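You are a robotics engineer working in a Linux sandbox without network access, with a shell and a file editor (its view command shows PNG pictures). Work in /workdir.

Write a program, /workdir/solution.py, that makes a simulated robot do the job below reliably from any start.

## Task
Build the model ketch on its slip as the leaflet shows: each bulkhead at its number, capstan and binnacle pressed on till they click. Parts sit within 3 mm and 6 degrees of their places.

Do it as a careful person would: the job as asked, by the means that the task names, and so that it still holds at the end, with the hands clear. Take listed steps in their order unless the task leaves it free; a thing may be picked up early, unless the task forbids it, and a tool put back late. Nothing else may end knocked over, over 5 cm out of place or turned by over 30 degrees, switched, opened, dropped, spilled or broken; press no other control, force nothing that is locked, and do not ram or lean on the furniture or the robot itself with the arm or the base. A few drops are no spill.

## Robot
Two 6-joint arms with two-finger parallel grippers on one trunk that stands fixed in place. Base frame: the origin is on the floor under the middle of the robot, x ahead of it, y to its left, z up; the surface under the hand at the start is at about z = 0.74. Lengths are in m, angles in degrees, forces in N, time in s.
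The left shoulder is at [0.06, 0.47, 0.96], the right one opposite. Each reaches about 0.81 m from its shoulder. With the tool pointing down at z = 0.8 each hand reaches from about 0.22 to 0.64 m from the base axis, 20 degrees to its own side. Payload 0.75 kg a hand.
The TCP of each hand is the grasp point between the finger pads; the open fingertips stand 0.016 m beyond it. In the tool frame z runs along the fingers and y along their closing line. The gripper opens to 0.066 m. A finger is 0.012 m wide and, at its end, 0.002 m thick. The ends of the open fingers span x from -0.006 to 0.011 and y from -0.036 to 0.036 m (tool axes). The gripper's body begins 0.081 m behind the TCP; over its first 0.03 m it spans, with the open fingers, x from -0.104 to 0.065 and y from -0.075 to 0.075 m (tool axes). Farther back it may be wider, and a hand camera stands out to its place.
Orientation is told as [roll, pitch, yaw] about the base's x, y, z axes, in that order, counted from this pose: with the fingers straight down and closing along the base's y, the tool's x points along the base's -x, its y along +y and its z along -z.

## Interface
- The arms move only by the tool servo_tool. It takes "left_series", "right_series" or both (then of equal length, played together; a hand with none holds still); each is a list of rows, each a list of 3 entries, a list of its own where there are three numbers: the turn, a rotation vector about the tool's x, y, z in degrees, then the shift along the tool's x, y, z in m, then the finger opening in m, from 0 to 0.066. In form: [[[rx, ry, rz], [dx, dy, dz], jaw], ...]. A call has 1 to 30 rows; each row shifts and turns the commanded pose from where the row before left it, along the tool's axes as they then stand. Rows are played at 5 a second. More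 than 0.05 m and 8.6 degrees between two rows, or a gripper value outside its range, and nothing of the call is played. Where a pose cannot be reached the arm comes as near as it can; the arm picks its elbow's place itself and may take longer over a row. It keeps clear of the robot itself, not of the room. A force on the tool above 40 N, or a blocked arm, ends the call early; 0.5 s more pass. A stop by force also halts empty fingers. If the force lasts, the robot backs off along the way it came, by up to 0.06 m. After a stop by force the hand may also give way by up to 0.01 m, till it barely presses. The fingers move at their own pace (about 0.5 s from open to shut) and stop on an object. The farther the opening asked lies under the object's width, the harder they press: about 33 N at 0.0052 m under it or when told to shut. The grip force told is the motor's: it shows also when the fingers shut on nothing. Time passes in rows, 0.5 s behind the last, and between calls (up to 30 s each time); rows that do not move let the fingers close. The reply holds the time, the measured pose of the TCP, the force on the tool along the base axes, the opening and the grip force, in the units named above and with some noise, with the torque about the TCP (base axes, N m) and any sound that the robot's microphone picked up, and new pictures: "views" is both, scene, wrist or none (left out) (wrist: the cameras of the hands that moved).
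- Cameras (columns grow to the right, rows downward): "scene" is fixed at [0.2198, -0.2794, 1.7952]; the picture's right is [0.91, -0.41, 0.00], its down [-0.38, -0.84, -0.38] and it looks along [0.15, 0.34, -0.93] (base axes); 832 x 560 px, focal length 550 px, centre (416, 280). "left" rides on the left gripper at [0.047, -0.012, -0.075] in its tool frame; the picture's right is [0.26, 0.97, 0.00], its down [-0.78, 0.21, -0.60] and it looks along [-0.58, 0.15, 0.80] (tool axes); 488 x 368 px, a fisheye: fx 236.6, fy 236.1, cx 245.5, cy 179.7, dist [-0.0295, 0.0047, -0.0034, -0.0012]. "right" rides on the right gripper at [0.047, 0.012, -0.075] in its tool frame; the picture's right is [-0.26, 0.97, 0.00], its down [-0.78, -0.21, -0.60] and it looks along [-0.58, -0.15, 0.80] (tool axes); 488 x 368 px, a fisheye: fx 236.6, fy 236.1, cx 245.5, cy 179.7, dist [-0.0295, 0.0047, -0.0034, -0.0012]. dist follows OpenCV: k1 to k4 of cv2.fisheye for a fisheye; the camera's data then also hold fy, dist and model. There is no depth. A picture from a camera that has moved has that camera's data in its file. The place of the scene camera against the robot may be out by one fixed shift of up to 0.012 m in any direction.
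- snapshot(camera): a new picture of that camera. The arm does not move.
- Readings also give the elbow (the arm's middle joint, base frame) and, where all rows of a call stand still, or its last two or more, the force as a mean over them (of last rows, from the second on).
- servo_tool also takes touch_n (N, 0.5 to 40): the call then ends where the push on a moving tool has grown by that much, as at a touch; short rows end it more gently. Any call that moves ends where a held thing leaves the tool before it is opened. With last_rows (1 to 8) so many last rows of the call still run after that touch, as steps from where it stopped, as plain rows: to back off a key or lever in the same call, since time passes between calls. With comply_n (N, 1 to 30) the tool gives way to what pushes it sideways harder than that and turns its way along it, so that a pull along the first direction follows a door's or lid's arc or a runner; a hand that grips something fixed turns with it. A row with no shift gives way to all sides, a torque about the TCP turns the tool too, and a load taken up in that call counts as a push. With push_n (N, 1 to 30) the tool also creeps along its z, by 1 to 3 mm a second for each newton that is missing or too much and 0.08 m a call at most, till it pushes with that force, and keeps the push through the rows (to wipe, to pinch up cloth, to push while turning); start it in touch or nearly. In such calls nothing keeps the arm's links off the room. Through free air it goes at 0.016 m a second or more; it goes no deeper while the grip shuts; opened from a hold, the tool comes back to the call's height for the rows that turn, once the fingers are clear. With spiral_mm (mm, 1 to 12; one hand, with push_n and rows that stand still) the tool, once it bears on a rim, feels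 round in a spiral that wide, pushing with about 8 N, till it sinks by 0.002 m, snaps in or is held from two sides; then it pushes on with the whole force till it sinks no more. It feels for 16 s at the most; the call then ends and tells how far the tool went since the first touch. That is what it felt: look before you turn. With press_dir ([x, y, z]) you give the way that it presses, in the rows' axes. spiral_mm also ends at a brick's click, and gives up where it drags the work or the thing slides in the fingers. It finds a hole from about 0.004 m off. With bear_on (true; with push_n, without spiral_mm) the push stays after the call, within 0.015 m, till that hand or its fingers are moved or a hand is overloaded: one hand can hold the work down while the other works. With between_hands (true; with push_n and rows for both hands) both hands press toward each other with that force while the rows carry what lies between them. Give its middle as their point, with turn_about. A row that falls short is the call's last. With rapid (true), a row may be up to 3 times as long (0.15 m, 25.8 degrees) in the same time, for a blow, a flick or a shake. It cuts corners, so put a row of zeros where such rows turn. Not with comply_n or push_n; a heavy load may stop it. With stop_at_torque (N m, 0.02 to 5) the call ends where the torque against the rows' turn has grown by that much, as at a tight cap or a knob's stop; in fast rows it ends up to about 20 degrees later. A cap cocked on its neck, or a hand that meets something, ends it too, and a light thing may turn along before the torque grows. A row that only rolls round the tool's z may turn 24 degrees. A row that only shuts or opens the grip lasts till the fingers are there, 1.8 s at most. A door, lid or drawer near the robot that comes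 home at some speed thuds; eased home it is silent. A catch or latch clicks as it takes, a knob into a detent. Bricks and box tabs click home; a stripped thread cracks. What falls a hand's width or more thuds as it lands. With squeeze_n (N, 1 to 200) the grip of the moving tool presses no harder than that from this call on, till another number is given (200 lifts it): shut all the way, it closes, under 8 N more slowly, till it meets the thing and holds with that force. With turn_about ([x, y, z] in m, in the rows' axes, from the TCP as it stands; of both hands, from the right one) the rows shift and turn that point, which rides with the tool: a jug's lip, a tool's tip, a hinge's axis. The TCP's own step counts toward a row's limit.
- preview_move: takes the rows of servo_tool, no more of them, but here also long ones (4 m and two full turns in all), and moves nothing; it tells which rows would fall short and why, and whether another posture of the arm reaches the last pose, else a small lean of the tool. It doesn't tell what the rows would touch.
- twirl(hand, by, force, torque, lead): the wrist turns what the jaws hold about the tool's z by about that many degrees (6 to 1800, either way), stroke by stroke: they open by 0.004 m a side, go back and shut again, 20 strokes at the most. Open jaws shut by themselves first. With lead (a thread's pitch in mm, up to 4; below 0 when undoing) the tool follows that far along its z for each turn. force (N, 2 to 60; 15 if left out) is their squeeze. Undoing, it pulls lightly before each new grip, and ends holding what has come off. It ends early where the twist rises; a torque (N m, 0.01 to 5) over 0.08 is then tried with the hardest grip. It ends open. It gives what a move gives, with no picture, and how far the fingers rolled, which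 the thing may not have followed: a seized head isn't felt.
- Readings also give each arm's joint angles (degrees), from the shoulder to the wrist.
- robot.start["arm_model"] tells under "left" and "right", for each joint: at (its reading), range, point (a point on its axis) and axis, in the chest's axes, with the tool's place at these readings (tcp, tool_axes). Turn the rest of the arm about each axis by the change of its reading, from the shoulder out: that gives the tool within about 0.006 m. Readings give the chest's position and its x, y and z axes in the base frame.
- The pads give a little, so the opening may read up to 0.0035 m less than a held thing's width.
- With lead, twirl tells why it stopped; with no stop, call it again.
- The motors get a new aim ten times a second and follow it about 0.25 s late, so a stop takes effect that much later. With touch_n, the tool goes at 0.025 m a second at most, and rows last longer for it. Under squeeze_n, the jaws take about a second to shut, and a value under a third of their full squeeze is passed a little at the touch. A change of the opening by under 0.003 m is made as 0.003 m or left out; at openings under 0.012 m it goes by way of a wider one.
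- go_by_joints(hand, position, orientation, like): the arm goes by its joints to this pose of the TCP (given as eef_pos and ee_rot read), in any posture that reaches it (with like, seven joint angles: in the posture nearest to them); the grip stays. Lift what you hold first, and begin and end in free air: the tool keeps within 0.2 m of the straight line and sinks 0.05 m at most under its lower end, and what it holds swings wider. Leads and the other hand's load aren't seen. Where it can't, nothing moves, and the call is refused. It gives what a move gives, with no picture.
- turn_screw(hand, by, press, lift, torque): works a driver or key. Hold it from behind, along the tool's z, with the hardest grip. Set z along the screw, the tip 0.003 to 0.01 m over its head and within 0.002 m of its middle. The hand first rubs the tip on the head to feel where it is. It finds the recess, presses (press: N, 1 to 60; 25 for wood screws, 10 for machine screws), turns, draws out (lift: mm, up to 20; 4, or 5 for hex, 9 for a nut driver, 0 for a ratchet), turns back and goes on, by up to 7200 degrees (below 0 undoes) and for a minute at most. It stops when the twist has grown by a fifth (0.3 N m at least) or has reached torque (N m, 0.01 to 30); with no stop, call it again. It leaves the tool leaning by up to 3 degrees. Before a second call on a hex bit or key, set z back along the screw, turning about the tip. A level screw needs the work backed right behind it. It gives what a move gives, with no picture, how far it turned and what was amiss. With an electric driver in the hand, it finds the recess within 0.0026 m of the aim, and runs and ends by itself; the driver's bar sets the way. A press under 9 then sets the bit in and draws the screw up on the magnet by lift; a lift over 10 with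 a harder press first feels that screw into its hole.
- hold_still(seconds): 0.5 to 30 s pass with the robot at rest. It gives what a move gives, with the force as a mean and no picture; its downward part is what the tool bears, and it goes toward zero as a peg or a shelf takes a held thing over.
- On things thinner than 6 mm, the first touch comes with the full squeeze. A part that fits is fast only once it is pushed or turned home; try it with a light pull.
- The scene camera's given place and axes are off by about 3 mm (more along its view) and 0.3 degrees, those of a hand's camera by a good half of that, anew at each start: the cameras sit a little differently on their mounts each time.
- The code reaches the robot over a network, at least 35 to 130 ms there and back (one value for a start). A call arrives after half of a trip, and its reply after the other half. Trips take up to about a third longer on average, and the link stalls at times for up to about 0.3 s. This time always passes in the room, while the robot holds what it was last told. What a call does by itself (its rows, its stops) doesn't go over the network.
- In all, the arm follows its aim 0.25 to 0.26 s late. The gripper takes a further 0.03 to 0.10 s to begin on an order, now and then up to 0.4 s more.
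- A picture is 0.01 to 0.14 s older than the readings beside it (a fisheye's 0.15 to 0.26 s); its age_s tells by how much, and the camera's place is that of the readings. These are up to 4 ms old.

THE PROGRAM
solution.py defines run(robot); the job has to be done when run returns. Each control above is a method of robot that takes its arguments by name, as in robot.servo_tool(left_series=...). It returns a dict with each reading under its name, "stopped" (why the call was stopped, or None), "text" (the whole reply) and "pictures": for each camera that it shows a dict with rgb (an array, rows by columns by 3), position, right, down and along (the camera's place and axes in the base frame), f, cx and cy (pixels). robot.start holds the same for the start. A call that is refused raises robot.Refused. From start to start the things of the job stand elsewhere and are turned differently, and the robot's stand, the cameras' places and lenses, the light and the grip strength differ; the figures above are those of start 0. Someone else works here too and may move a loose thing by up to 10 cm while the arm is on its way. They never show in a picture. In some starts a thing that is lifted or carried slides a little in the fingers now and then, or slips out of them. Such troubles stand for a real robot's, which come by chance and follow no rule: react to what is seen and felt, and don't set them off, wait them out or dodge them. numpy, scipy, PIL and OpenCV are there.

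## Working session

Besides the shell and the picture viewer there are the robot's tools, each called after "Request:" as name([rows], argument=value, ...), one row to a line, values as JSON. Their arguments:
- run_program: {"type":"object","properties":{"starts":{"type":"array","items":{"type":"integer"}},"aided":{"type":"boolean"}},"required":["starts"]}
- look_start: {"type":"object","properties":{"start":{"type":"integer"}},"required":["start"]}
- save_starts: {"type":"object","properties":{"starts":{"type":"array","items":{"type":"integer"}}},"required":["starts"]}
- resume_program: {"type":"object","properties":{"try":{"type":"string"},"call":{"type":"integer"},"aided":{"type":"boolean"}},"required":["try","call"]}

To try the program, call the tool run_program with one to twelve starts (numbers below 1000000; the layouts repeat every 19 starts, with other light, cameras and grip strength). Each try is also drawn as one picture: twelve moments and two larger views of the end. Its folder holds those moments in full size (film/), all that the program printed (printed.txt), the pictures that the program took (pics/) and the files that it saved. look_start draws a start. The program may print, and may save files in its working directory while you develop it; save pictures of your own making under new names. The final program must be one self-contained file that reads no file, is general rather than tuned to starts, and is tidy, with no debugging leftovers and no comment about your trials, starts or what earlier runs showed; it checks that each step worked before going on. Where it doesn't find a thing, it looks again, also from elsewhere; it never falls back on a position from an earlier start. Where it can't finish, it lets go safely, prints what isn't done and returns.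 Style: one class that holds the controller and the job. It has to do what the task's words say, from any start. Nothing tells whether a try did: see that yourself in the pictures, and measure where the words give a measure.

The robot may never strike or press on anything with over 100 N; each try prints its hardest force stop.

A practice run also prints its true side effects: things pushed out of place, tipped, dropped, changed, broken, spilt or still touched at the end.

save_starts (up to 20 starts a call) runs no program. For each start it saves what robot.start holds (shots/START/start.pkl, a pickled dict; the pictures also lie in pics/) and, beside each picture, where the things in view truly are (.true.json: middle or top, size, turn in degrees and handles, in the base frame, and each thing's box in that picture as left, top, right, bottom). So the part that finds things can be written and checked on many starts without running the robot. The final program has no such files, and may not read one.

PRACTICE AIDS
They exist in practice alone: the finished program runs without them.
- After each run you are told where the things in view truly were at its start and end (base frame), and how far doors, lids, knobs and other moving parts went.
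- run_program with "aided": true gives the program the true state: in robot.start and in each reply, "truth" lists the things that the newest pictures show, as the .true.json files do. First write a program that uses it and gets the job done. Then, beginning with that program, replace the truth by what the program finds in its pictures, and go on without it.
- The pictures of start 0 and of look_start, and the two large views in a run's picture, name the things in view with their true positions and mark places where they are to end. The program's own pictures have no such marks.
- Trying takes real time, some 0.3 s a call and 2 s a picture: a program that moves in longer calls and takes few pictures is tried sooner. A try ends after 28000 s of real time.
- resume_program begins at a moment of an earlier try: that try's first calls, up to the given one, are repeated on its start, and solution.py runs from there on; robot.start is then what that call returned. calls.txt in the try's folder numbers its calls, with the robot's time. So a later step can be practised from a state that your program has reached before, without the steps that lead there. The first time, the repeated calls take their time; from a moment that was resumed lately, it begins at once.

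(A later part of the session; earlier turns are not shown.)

```bash
cd /workdir && cat src/geo.py src/fit.py src/arm.py
```

```text
from contextlib import suppress
from functools import lru_cache, partial
from itertools import product
from types import SimpleNamespace as Record

import cv2
import numpy as np
from scipy.optimize import linear_sum_assignment
from scipy.spatial import ConvexHull
from scipy.spatial.transform import Rotation

MM = 1e-3
DEG = np.pi / 180
X, Y, Z = np.eye(3)


# ---------------------------------------------------------------- poses

def unit(v):
    v = np.asarray(v, float)
    return v / np.maximum(np.linalg.norm(v, axis=-1, keepdims=True), 1e-12)


def turn(vector):
    """Rotation matrix of a rotation vector."""
    return cv2.Rodrigues(np.asarray(vector, float).reshape(3, 1))[0]


def turn_of(matrix):
    """Rotation vector of a rotation matrix or pose."""
    return Rotation.from_matrix(matrix[:3, :3]).as_rotvec()


def pose(place=(0, 0, 0), axes=None):
    out = np.eye(4)
    out[:3, 3] = place
    if axes is not None:
        out[:3, :3] = axes
    return out


def flat_pose(x, y, z, yaw):
    return pose((x, y, z), turn(Z * yaw))


def inverse(T):
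    return pose(-T[:3, :3].T @ T[:3, 3], T[:3, :3].T)


def apply(T, points):
    return np.asarray(points) @ T[:3, :3].T + T[:3, 3]


def shifted(T, shift):
    return pose(T[:3, 3] + shift, T[:3, :3])


def nudged(T, step):
    """The pose shifted by step[:3] and turned about its own origin by step[3:], in the outer axes."""
    return pose(T[:3, 3] + step[:3], turn(step[3:]) @ T[:3, :3])


def difference(A, B):
    """The step that nudges pose B to pose A."""
    return np.r_[A[:3, 3] - B[:3, 3], turn_of(A[:3, :3] @ B[:3, :3].T)]


def yaw_of(T):
    return np.arctan2(T[1, 0], T[0, 0])


def wrap(angle):
    return (angle + np.pi) % (2 * np.pi) - np.pi


def cheapest(costs, further):
    """The index of the lowest cost and that cost, given further costs that are only worked out where they matter."""
    found, best = None, np.inf
    for flat in np.argsort(costs, axis=None):
        index = np.unravel_index(flat, costs.shape)
        if costs[index] >= best:
            break
        total = costs[index] + further(*index)
        if total < best:
            found, best = index, total
    return found, best


# ---------------------------------------------------------------- shapes
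# A shape is a list of edges (two ends, the normals of the two faces, sharp or not) to be matched with pictures,
# and a list of convex blocks that hide what lies behind them. Sizes are given in mm.

def block(points):
    points = np.asarray(points, float) * MM
    planes = ConvexHull(points).equations
    planes = planes[np.unique(planes.round(5), axis=0, return_index=True)[1]]
    centre = (points.min(0) + points.max(0)) / 2
    return Record(corners=points, normals=planes[:, :3], offsets=planes[:, 3], centre=centre,
                  radius=np.linalg.norm(points - centre, axis=1).max())


def piece(a, b, n1, n2, sharp, blocks=()):
    count = len(a)
    wide = [np.broadcast_to(np.asarray(v, float), (count, 3)) for v in (a, b, n1, n2)]
    return Record(a=wide[0] * MM, b=wide[1] * MM, n1=wide[2], n2=wide[3],
                  sharp=np.broadcast_to(sharp, count), blocks=list(blocks))


def join(*pieces):
    arrays = {key: np.concatenate([getattr(p, key) for p in pieces]) for key in ('a', 'b', 'n1', 'n2', 'sharp')}
    return Record(**arrays, blocks=[b for p in pieces for b in p.blocks])


def prism(outline, low, high, axes=(X, Y, Z), parts=None):
    """An outline in the plane of the first two axes, drawn out along the third; parts are convex outlines that fill it."""
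    outline = np.asarray(outline, float)
    ahead = np.roll(outline, -1, 0) - outline
    sense = np.sign(np.sum(outline[:, 0] * ahead[:, 1] - outline[:, 1] * ahead[:, 0]))
    u, v, w = axes
    side = unit(sense * (np.outer(ahead[:, 1], u) - np.outer(ahead[:, 0], v)))
    ring = np.outer(outline[:, 0], u) + np.outer(outline[:, 1], v)
    foot, top, before = ring + low * w, ring + high * w, np.roll(side, 1, 0)
    blocks = [block([x * u + y * v + z * w for x, y in part for z in (low, high)]) for part in parts or [outline]]
    return join(piece(foot, np.roll(foot, -1, 0), side, -w, True, blocks),
                piece(top, np.roll(top, -1, 0), side, w, True),
                piece(foot, top, side, before, np.sum(side * before, 1) < 0.5))


def rectangle(x0, x1, y0, y1):
    return [(x0, y0), (x1, y0), (x1, y1), (x0, y1)]


def box(x0, x1, y0, y1, z0, z1):
    return prism(rectangle(x0, x1, y0, y1), z0, z1)


def circle(x, y, radius, count=16):
    angle = np.arange(count) * 2 * np.pi / count
    return np.c_[x + radius * np.cos(angle), y + radius * np.sin(angle)]


def mark(outline, level, axes=(X, Y, Z)):
    """An outline on a face whose normal is the third axis."""
    outline = np.asarray(outline, float)
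    ring = np.outer(outline[:, 0], axes[0]) + np.outer(outline[:, 1], axes[1]) + level * axes[2]
    return piece(ring, np.roll(ring, -1, 0), axes[2], axes[2], True)


def loft(rings, convex=False):
    """A closed body through rings of equally many points, each running counter-clockwise, from the bottom up."""
    rings = np.asarray(rings, float)
    ahead = np.roll(rings, -1, 1)
    faces = unit(np.cross(ahead[1:] - rings[:-1], rings[1:] - ahead[:-1]))
    cap = np.broadcast_to(Z, (1,) + faces.shape[1:])
    below, above, before = np.r_[-cap, faces], np.r_[faces, cap], np.roll(faces, 1, 1)
    bands = [rings] if convex else [rings[i:i + 2] for i in range(len(rings) - 1)]
    blocks = [block(band.reshape(-1, 3)) for band in bands if np.ptp(band[..., 2]) > 0.01]
    rows = [v.reshape(-1, 3) for v in (rings, ahead, below, above, rings[:-1], rings[1:], faces, before)]
    return join(piece(*rows[:4], np.sum(rows[2] * rows[3], 1) < 0.5, blocks),
                piece(*rows[4:], np.sum(rows[6] * rows[7], 1) < 0.5))


def lathe(profile, x=0.0, y=0.0, count=24, convex=False):
    """A turned body from (radius, height) pairs."""
    return loft([np.c_[circle(x, y, r, count), np.full(count, z)] for r, z in profile], convex)


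def screen(points):
    """A convex block that only hides things."""
    none = np.zeros((0, 3))
    return piece(none, none, none, none, False, [block(points)])


def hidden(shape, eye, points, slack=0.7 * MM):
    """Which points the shape hides from the eye, all in the shape's frame."""
    rays = points - eye
    length = np.linalg.norm(rays, axis=1)
    rays = rays / length[:, None]
    out = np.zeros(len(points), bool)
    for b in shape.blocks:
        to_centre = b.centre - eye
        along = rays @ to_centre
        near = np.flatnonzero(~out & (to_centre @ to_centre - along ** 2 < b.radius ** 2) & (along - b.radius < length))
        if len(near):
            slope = rays[near] @ b.normals.T
            with np.errstate(divide='ignore', invalid='ignore'):
                reach = -(b.normals @ eye + b.offsets + 0.08 * MM) / slope
            enter = np.where(slope < 0, reach, 0).max(1)
            leave = np.where(slope >= 0, reach, np.inf).min(1)
            out[near] = (enter < leave) & (enter < length[near] - slack)
    return out


def solid(blocks, step=4 * MM):
    """Convex blocks made ready for measuring gaps: their planes, and points along their edges."""
    points = [b.corners for b in blocks]
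    for b in blocks:
        hull = ConvexHull(b.corners)
        normals = hull.equations[:, :3]
        face, k = np.nonzero(np.sum(normals[:, None] * normals[hull.neighbors], 2) < 0.9999)
        for p, q in zip(b.corners[hull.simplices[face, k - 1]], b.corners[hull.simplices[face, k - 2]]):
            points.append(np.linspace(p, q, min(int(np.linalg.norm(q - p) / step), 100) + 2))
    points = np.concatenate(points)
    low, high = points.min(0), points.max(0)
    points = points[np.unique(np.round(points / min(0.6 * step, 3 * MM)), axis=0, return_index=True)[1]]
    planes = [np.r_[np.c_[b.normals, b.offsets], sides[(sides[:, :3] @ b.normals.T).max(1) < 0.95]] for b in blocks
              for sides in [np.r_[np.c_[np.eye(3), -b.corners.max(0)], np.c_[-np.eye(3), b.corners.min(0)]]]]
    return Record(points=points, low=low, high=high, centre=(low + high) / 2, radius=np.linalg.norm(high - low) / 2,
                  normals=np.concatenate(planes)[:, :3], offsets=np.concatenate(planes)[:, 3],
                  starts=np.cumsum([0] + [len(some) for some in planes[:-1]]))


def clearance(bodies, obstacles, enough, least=-np.inf):
    """The smallest gap between two lists of (solid, pose), up to enough; it gives up at a gap under least."""
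    gap = enough
    centres = np.array([apply(B, b.centre) for b, B in obstacles])
    radii = np.array([b.radius for b, _ in obstacles])
    for a, A in bodies:
        for k in np.flatnonzero(np.linalg.norm(centres - apply(A, a.centre), axis=1) < radii + a.radius + gap):
            b, B = obstacles[k]
            for body, other, T in ((b, a, inverse(B) @ A), (a, b, inverse(A) @ B)):
                points, reach = apply(T, other.points), max(gap, 0)
                points = points[((points > body.low - reach) & (points < body.high + reach)).all(1)]
                if not len(points):
                    continue
                heights = body.normals @ points.T + body.offsets[:, None]
                gap = min(gap, np.maximum.reduceat(heights, body.starts).min())
                if gap < least:
                    return gap
    return gap


def keeps_clear(body, path, obstacles, margin):
    """Whether a solid on a path comes no nearer to any obstacle than the margin, or than it is at the first pose."""
    gaps = np.array([[clearance([(body, T)], [obstacle], margin) for obstacle in obstacles] for T in path])
    return (gaps > gaps[0] - 1.5 * MM).all()


# ---------------------------------------------------------------- pictures

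def make_view(picture):
    """A picture with its camera, ready for measuring."""
    axes = Rotation.from_matrix(np.column_stack([picture[k] for k in ('right', 'down', 'along')])).as_matrix()
    rgb = np.ascontiguousarray(picture['rgb'])
    fisheye = picture.get('model') == 'fisheye'
    return Record(rgb=rgb, smooth=cv2.GaussianBlur(rgb.astype(np.float32), (0, 0), 0.6), fisheye=fisheye,
                  focal=np.array([picture['f'], picture.get('fy', picture['f'])], float),
                  centre=np.array([picture['cx'], picture['cy']], float) - 0.5,
                  dist=np.asarray(picture['dist'], float) if fisheye else None,
                  told=pose(picture['position'], axes), pose=pose(picture['position'], axes), screens=[], maps={})


def bend(view, angle):
    k, a2 = view.dist, angle * angle
    return angle * (1 + a2 * (k[0] + a2 * (k[1] + a2 * (k[2] + a2 * k[3]))))


def project(view, points):
    points = (points - view.pose[:3, 3]) @ view.pose[:3, :3]
    if not view.fisheye:
        return points[..., :2] / np.maximum(points[..., 2:], 1e-3) * view.focal + view.centre
    radius = np.maximum(np.linalg.norm(points[..., :2], axis=-1, keepdims=True), 1e-9)
    angle = np.minimum(np.arctan2(radius, points[..., 2:]), 1.4)
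    return points[..., :2] / radius * bend(view, angle) * view.focal + view.centre


def pixel_rays(view, pixels):
    """The lines of sight of pixels."""
    flat = (pixels - view.centre) / view.focal
    radius = np.maximum(np.linalg.norm(flat, axis=-1, keepdims=True), 1e-9)
    angle = np.arctan(radius)
    for _ in range(6 * view.fisheye):
        angle = np.minimum(angle * radius / bend(view, angle), 1.4)
    return np.concatenate([flat / radius * np.sin(angle), np.cos(angle)], -1) @ view.pose[:3, :3].T


def in_picture(view, pixels, margin=4):
    height, width = view.rgb.shape[:2]
    inside = (pixels >= margin).all(-1) & (pixels[..., 0] < width - margin) & (pixels[..., 1] < height - margin)
    if view.fisheye:
        inside &= np.linalg.norm(pixels - view.centre, axis=-1) < 0.485 * width - margin
    return inside


def sample(image, pixels):
    """The image's values at pixels, of any array shape."""
    flat = np.asarray(pixels, np.float32).reshape(-1, 2)
    count = len(flat)
    grid = np.pad(flat, ((0, 1024 - count % 1024), (0, 0))).reshape(-1, 1024, 2)
    values = cv2.remap(image, grid, None, cv2.INTER_LINEAR, borderMode=cv2.BORDER_REPLICATE)
    return values.reshape((-1,) + image.shape[2:])[:count].reshape(np.shape(pixels)[:-1] + image.shape[2:])


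def in_sight(view, points, others=()):
    """Which points neither the hands nor the others hide."""
    free = np.ones(len(points), bool)
    for other, place in list(others) + view.screens:
        back = inverse(place)
        free[free] = ~hidden(other, apply(back, view.pose[:3, 3]), apply(back, points[free]))
    return free


def edge_points(view, shape, T, others=(), spacing=4.0, apart=2.2):
    """Points on the edges of a shape that the camera sees past the others, which are given as (shape, pose)."""
    eye = apply(inverse(T), view.pose[:3, 3])
    sight = unit(eye - (shape.a + shape.b) / 2)
    f1, f2 = np.sum(shape.n1 * sight, 1), np.sum(shape.n2 * sight, 1)
    edges = np.flatnonzero(np.where(shape.sharp, np.maximum(f1, f2) > 0.03, f1 * f2 < 0))
    a, b = shape.a[edges], shape.b[edges]
    ra, rb = unit(a - eye), unit(b - eye)
    size = np.arccos(np.clip(np.sum(ra * rb, 1), -1, 1)) * view.focal[0] / spacing
    count = np.diff(np.r_[0, np.round(np.cumsum(size))]).astype(int)
    which = np.repeat(np.arange(len(edges)), count)
    share = (np.arange(len(which)) - np.repeat(np.cumsum(count) - count, count) + 0.5) / count[which]
    da, db = np.linalg.norm(a - eye, axis=1)[which], np.linalg.norm(b - eye, axis=1)[which]
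    share = share * da / (share * da + (1 - share) * db)
    points = a[which] + share[:, None] * (b - a)[which]
    ahead = unit(b - a)[which]
    seen = apply(T, points)
    pixels = project(view, seen)
    keep = np.flatnonzero(in_picture(view, pixels))
    keep = keep[~hidden(shape, eye, points[keep])]
    tangent = unit(project(view, apply(T, points[keep] + 0.1 * MM * ahead[keep])) - pixels[keep])
    normal = np.c_[-tangent[:, 1], tangent[:, 0]]
    free = in_sight(view, seen[keep], others)
    keep, tangent, normal = keep[free], tangent[free], normal[free]
    gap = pixels[keep][None] - pixels[keep][:, None]
    across, along = np.abs(np.einsum('ijk,ik->ij', gap, normal)), np.abs(np.einsum('ijk,ik->ij', gap, tangent))
    crowded = ((across < apart) & (across > 0.3 + 0.25 * along) & (along < 0.6 * spacing)).any(1)
    keep, normal = keep[~crowded], normal[~crowded]
    return Record(points=points[keep], pixels=pixels[keep], normal=normal, edge=edges[which[keep]], share=share[keep])


def edge_profiles(view, pixels, normal, reach):
    """How fast the colour changes across an edge, in steps of half a pixel to either side of it."""
    offsets = np.arange(-reach - 1, reach + 1.01, 0.5)
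    tangent = np.c_[normal[:, 1], -normal[:, 0]]
    line = pixels[:, None] + offsets[None, :, None] * normal[:, None]
    colour = sum(sample(view.smooth, line + side * tangent[:, None]) for side in (-1.0, 0.0, 1.0)) / 3
    return offsets[1:-1], np.linalg.norm(colour[:, 2:] - colour[:, :-2], axis=-1)


def find_edges(view, pixels, normal, reach):
    """The offset to the likeliest edge along each normal, and a weight for it (0 where there is none)."""
    offsets, slope = edge_profiles(view, pixels, normal, reach)
    mid, left, right = slope[:, 1:-1], slope[:, :-2], slope[:, 2:]
    offsets = offsets[1:-1]
    peak = (mid >= left) & (mid > right) & (mid > 4)
    merit = peak * mid / (mid + 15) * np.exp(-0.5 * (offsets / (0.6 * reach)) ** 2)
    rows, best = np.arange(len(pixels)), merit.argmax(1)
    m, l, r = mid[rows, best], left[rows, best], right[rows, best]
    offset = offsets[best] + 0.25 * (l - r) / np.minimum(l + r - 2 * m, -1e-6)
    found = peak[rows, best]
    return np.where(found, offset, 0), found * m * m / (m * m + 150)


# ---------------------------------------------------------------- fitting shapes to pictures

def edge_rows(view, T, points, normal):
    """How far edge points move along their normals (pixels) as the pose is nudged."""
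    seen = apply(T, points)
    moves = project(view, seen[:, None] + 1e-5 * np.eye(3)) - project(view, seen)[:, None]
    gradient = np.sum(moves * normal[:, None], 2) / 1e-5
    return np.c_[gradient, np.cross(seen - T[:3, 3], gradient)]


def fit_shape(views, shape, T, spread, others=(), reaches=(5, 3, 2), prior=None, spacing=4.0):
    """Pull a shape's pose onto the pictures' edges; share tells how many of its edge points found one.

    spread (6 x k) holds the steps by which the prior pose may be off, as columns of one standard deviation."""
    prior = T if prior is None else prior
    amount = np.linalg.lstsq(spread, difference(T, prior), rcond=None)[0]
    T = nudged(prior, spread @ amount)
    for reach in reaches:
        found = [edge_points(view, shape, T, others, spacing, min(2.2, 0.55 * spacing)) for view in views]
        if sum(len(edges.points) for edges in found) < 8:
            return Record(pose=T, share=0.0, count=0, merit=0.0, cov=spread @ spread.T)
        for view, edges in zip(views, found):
            offset, edges.strength = find_edges(view, edges.pixels, edges.normal, reach)
            edges.goal = edges.pixels + offset[:, None] * edges.normal
        strength = np.concatenate([edges.strength for edges in found])
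        for scale in np.array([0.5, 0.3, 0.2, 0.2]) * reach:
            miss = np.concatenate([np.sum((edges.goal - project(view, apply(T, edges.points))) * edges.normal, 1)
                                   for view, edges in zip(views, found)])
            rows = np.concatenate([edge_rows(view, T, edges.points, edges.normal) for view, edges in zip(views, found)]) @ spread
            weight = strength / (1 + (miss / scale) ** 2) ** 2 * spacing / 4
            information = rows.T @ (rows * weight[:, None]) + np.eye(len(amount))
            amount = amount + np.linalg.solve(information, rows.T @ (weight * miss) - amount)
            T = nudged(prior, spread @ amount)
    agree = (strength > 0.2) * np.exp(-0.5 * (miss / 0.7) ** 2)
    return Record(pose=T, share=agree.mean(), count=len(miss), merit=agree.sum() / (len(miss) + 10),
                  cov=spread @ np.linalg.inv(information) @ spread.T)


def edge_maps(view, width):
    """For eight directions, how strong an edge lies near each pixel."""
    if width in view.maps:
        return view.maps[width]
    gx, gy = (cv2.Sobel(view.smooth, cv2.CV_32F, *d) / 8 for d in ((1, 0), (0, 1)))
    xx, xy, yy = (gx * gx).sum(2), (gx * gy).sum(2), (gy * gy).sum(2)
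    size = np.sqrt(xx + yy)
    twice = np.arctan2(2 * xy, xx - yy)
    maps = []
    for k in range(8):
        strong = (size / (size + 12) * np.maximum(np.cos(twice - k * np.pi / 4), 0) ** 2).astype(np.float32)
        maps.append(cv2.GaussianBlur(strong, (0, 0), width) - cv2.GaussianBlur(strong, (0, 0), 4 * width))
    return view.maps.setdefault(width, np.array(maps))


def edge_scores(view, maps, seen, normal):
    """Mean edge strength for each candidate; seen is candidates x points x 3."""
    pixels = project(view, seen)
    column, row = np.moveaxis(np.round(pixels).astype(int), -1, 0)
    direction = np.round(np.arctan2(normal[:, 1], normal[:, 0]) * 8 / np.pi).astype(int) % 8
    values = maps[direction, np.clip(row, 0, maps.shape[1] - 1), np.clip(column, 0, maps.shape[2] - 1)]
    return (values * in_picture(view, pixels)).mean(1)


def seek_shape(view, shape, T, spread, others=(), tries=4, spacing=4.0, draws=3000):
    """Fit a shape whose pose may be off by many pixels."""
    edges = edge_points(view, shape, T, others, spacing)
    starts = [T]
    if len(edges.points) >= 8:
        pick = np.linspace(0, len(edges.points) - 1, min(len(edges.points), 160)).astype(int)
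        arms, normal = edges.points[pick] @ T[:3, :3].T, edges.normal[pick]
        rows = edge_rows(view, T, edges.points[pick], normal) @ spread
        metric = rows.T @ rows / len(rows)
        random = np.random.default_rng(0)
        amounts = random.normal(size=(draws, spread.shape[1])) * 1.3
        for width in (3.0, 2.0, 1.3):
            steps = amounts @ spread.T
            seen = np.einsum('kij,nj->kni', Rotation.from_rotvec(steps[:, 3:]).as_matrix(), arms)
            score = edge_scores(view, edge_maps(view, width), seen + T[:3, 3] + steps[:, None, :3], normal)
            ranked = amounts[np.argsort(-score * np.exp(-0.02 * np.sum(amounts ** 2, 1)))]
            best = []
            while len(ranked) and len(best) < (tries if width < 1.5 else 12):
                best.append(ranked[0])
                gap = ranked - ranked[0]
                ranked = ranked[np.sum(gap @ metric * gap, 1) > 2 * width ** 2]
            near = np.linalg.cholesky(np.linalg.inv(metric / (0.45 * width) ** 2 + 2 * np.eye(len(metric))))
            amounts = np.repeat(best, draws // 24, 0)
            amounts = np.r_[best, amounts + random.normal(size=amounts.shape) @ near.T]
        starts += [nudged(T, spread @ amount) for amount in best]
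    fits = [fit_shape([view], shape, start, spread, others, (4, 2.5), T, 1.5 * spacing) for start in starts]
    finalists = {0, int(np.argmax([fit.merit for fit in fits]))}
    return max((fit_shape([view], shape, fits[k].pose, spread, others, (3, 2, 2), T, spacing) for k in finalists),
               key=lambda fit: fit.merit)


def swing(T, pivot, shift, angle):
    """The spread of a pose that may shift and may turn about a pivot; the columns are steps for nudged()."""
    arm = T[:3, 3] - pivot
    columns = [np.r_[s * axis, 0, 0, 0] for s, axis in zip(np.broadcast_to(shift, 3), (X, Y, Z)) if s]
    columns += [np.r_[np.cross(axis, arm), axis] * a for a, axis in zip(np.broadcast_to(angle, 3), (X, Y, Z)) if a]
    return np.array(columns).T


def match_shape(view, shape, T, spread, others=()):
    """Fit a shape, with as wide a search as the spread of its pose calls for."""
    arms = (shape.a[::max(1, len(shape.a) // 40)]) @ T[:3, :3].T
    pixels = project(view, arms + T[:3, 3])
    inside = in_picture(view, pixels, -30)
    if not inside.any():
        return Record(pose=T, share=0.0, count=0, merit=0.0, cov=spread @ spread.T)
    moved = [project(view, arms + T[:3, 3] + step[:3] + np.cross(step[3:], arms)) - pixels for step in spread.T]
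    doubt = np.sqrt(np.square(moved).sum((0, 2)))[inside].mean()
    spacing = np.clip(np.ptp(pixels[inside], axis=0).max() / 30, 2.0, 4.0)
    if doubt > 1.6:
        return seek_shape(view, shape, T, spread, others, spacing=spacing, draws=3000 if doubt > 5 else 720)
    return fit_shape([view], shape, T, spread, others, (4, 2.5, 2), spacing=spacing)


# ---------------------------------------------------------------- arms
# Six joints, counted as on the right arm. Lengths of the hand's parts are in mm, h running back from the TCP.

JOINT_AXES = (Z, Y, Y, Z, Y, Z)
LINKS = np.array([(0, 0, 0), (0.05955, 0, 0.3), (0, 0, 0.3), (0, 0, 0), (0, 0, 0), (0, 0, 0.1997)])
JOINT_LOW, JOINT_HIGH = np.array([(-120, -50, 27, -150, 14, -168), (120, 68, 150, 150, 120, 168)]) * DEG
STIFFNESS = np.array([43, 265, 227, 10.4, 37, 10.4])
REST = np.array([0, -32, 120, 0, 85, 0]) * DEG
UPRIGHT = np.array([0, -14, 105, 0, 85, 0]) * DEG
WIDEST = 0.066
FINGERTIP = 17 * MM
PADS = pose(Z * 0.01)
IN_HAND = (1.3 * MM, 0.8 * MM, 1.3 * MM), (DEG, 2 * DEG, 1.5 * DEG), PADS[:3, 3]
FINGERS_DOWN = np.diag([-1.0, 1.0, -1.0])


def arm_frames(shoulder, q):
    """A point on each joint's axis, the axes, and the poses of the upper arm, the forearm and the tool."""
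    place, axes, links = shoulder, np.eye(3), []
    for angle, axis, link in zip(q, JOINT_AXES, LINKS):
        axes = axes @ turn(axis * angle)
        links.append(pose(place, axes))
        place = place + axes @ link
    return Record(points=np.array([T[:3, 3] for T in links]), upper=links[1], forearm=links[3], tool=pose(place, axes),
                  axes=np.array([T[:3, :3] @ axis for T, axis in zip(links, JOINT_AXES)]))


def solve_joints(shoulder, tools):
    """The joint angles for poses of the tool, elbow up; the arm is stretched toward a pose that is too far."""
    x, y, z = np.moveaxis(tools[..., :3, 3] - tools[..., :3, :3] @ LINKS[5] - shoulder, -1, 0)
    upper, fore, crook = np.linalg.norm(LINKS[1]), LINKS[2, 2], np.arctan2(LINKS[1, 0], LINKS[1, 2])
    span = np.clip(np.sqrt(x * x + y * y + z * z), 0.05, upper + fore - 1e-6)
    waist = np.arctan2(y, x)
    lean = np.arctan2(np.hypot(x, y), z) - crook - np.arccos((upper ** 2 + span ** 2 - fore ** 2) / (2 * upper * span))
    elbow = crook + np.arccos((span ** 2 - upper ** 2 - fore ** 2) / (2 * upper * fore))
    a, b, c = np.moveaxis(tools[..., :3, :3], (-2, -1), (0, 1))
    a, b = np.cos(waist) * a + np.sin(waist) * b, np.cos(waist) * b - np.sin(waist) * a
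    a, c = np.cos(lean + elbow) * a - np.sin(lean + elbow) * c, np.cos(lean + elbow) * c + np.sin(lean + elbow) * a
    return np.stack([waist, lean, elbow, np.arctan2(b[2], a[2]), np.arccos(np.clip(c[2], -1, 1)),
                     np.arctan2(c[1], -c[0])], -1)


def joint_room(q):
    """How far the joints are from the ends of their working range."""
    return np.minimum(q - JOINT_LOW, JOINT_HIGH - q).min(-1)


def sweep(shoulder, q0, q1):
    """Roughly how far the hand's parts travel between two postures."""
    step = np.abs(q1 - q0)
    tools = [arm_frames(shoulder, q).tool[:3, 3] for q in (q0, (q0 + q1) / 2, q1)]
    return np.linalg.norm(np.diff(tools, axis=0), axis=1).sum() + 0.15 * np.linalg.norm(step)


def joint_leads(q):
    """How far the motors' aim has to lie beyond the joints for them to move down and up their range."""
    heavy = np.sin(max(q[1], 0))
    return (np.array([-0.12, -1.7 - 1.7 * heavy, -0.7, -0.15, -0.15, -0.15]) * DEG,
            np.array([0.15, -0.05 - 0.4 * heavy, -0.05, 0.15, 0.15, 0.15]) * DEG)


def read_pose(place, angles):
    return pose(place, Rotation.from_euler('xyz', angles, degrees=True).as_matrix() @ FINGERS_DOWN)


def hand_blocks(opening):
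    """Convex blocks that cover the fingers and the gripper's body, in the tool's frame."""
    def hull(*sections):
        return np.array([(x, y, -h) for h, xs, ys in sections for x in xs for y in ys], float)

    finger = [hull((-17.5, (-4, 7), (0, 2.5)), (0, (-10, 10), (0, 9.5)), (30, (-24, 15), (3, 25)), (46, (-29, 17), (5, 30))),
              hull((31, (10, 17), (4, 30)), (39, (10, 27), (4, 30)), (50, (10, 27), (4, 30)), (57, (10, 22), (4, 30))),
              hull((46, (-29, 22), (5, 31)), (76, (-21, 21), (5, 31)))]
    fingers = [(points + Y * opening / 2 / MM) * (1, side, 1) for points in finger for side in (-1, 1)]
    body = [hull((near, xs, (-half, half)), (far, xs, (-half, half))) for near, far, xs, half in (
        (71, 100, (-37, 25), 75), (68, 100, (25, 66), 36), (100, 135, (-37, 25), 37), (83, 130, (-104, -35), 25),
        (135, 230, (-35, 35), 35))]
    return fingers + body


JOINT_OFFSETS = np.array([1.2, 1.0, 1.0, 3.0, 2.0, 3.0]) * DEG
JOINT_WOBBLE = np.array([0.06, 0.08, 0.1, 0.2, 0.2, 0.2]) * DEG
MODEL_ERROR = np.r_[np.full(3, 0.12 * MM), np.full(3, 0.08 * DEG)]


@lru_cache(maxsize=64)
def hand_screen(opening, own):
    """What a hand hides from its own camera, or from another."""
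    blocks = hand_blocks(opening)[:7] if own else hand_blocks(opening)
    margin = 1.5 if own else 3.0
    corners = margin * np.array([(x, y, z) for x in (-1, 1) for y in (-1, 1) for z in (-1, 1)])
    return join(*[screen((points[:, None] + corners).reshape(-1, 3)) for points in blocks])


def hand_solids():
    blocks = [block(points) for points in hand_blocks(0)]
    return solid(blocks[0:6:2]), solid(blocks[1:6:2]), solid(blocks[6:], 8 * MM), solid(FOREARM.blocks, 12 * MM)


FOREARM = box(-36, 36, -36, 36, -330, 30)
HAND = hand_solids()
UPPER_ARM = solid(box(-22, 85, -50, 50, 170, 325).blocks, 20 * MM)
STAND = solid(join(box(-230, 185, -610, 610, 700, 850), *[box(-60, 165, y - 105, y + 105, 850, 890) for y in (-470, 470)]).blocks, 12 * MM)
UNSEEN = solid(join(box(150, 1000, -800, 800, 700, 950), box(-300, 1000, 635, 700, 700, 1500)).blocks, 0.05)


def hand_bodies(tool, opening):
    """The fingers and the gripper's body as (solid, pose)."""
    side = tool[:3, 1] * opening / 2
    return [(HAND[0], shifted(tool, -side)), (HAND[1], shifted(tool, side)), (HAND[2], tool)]
```

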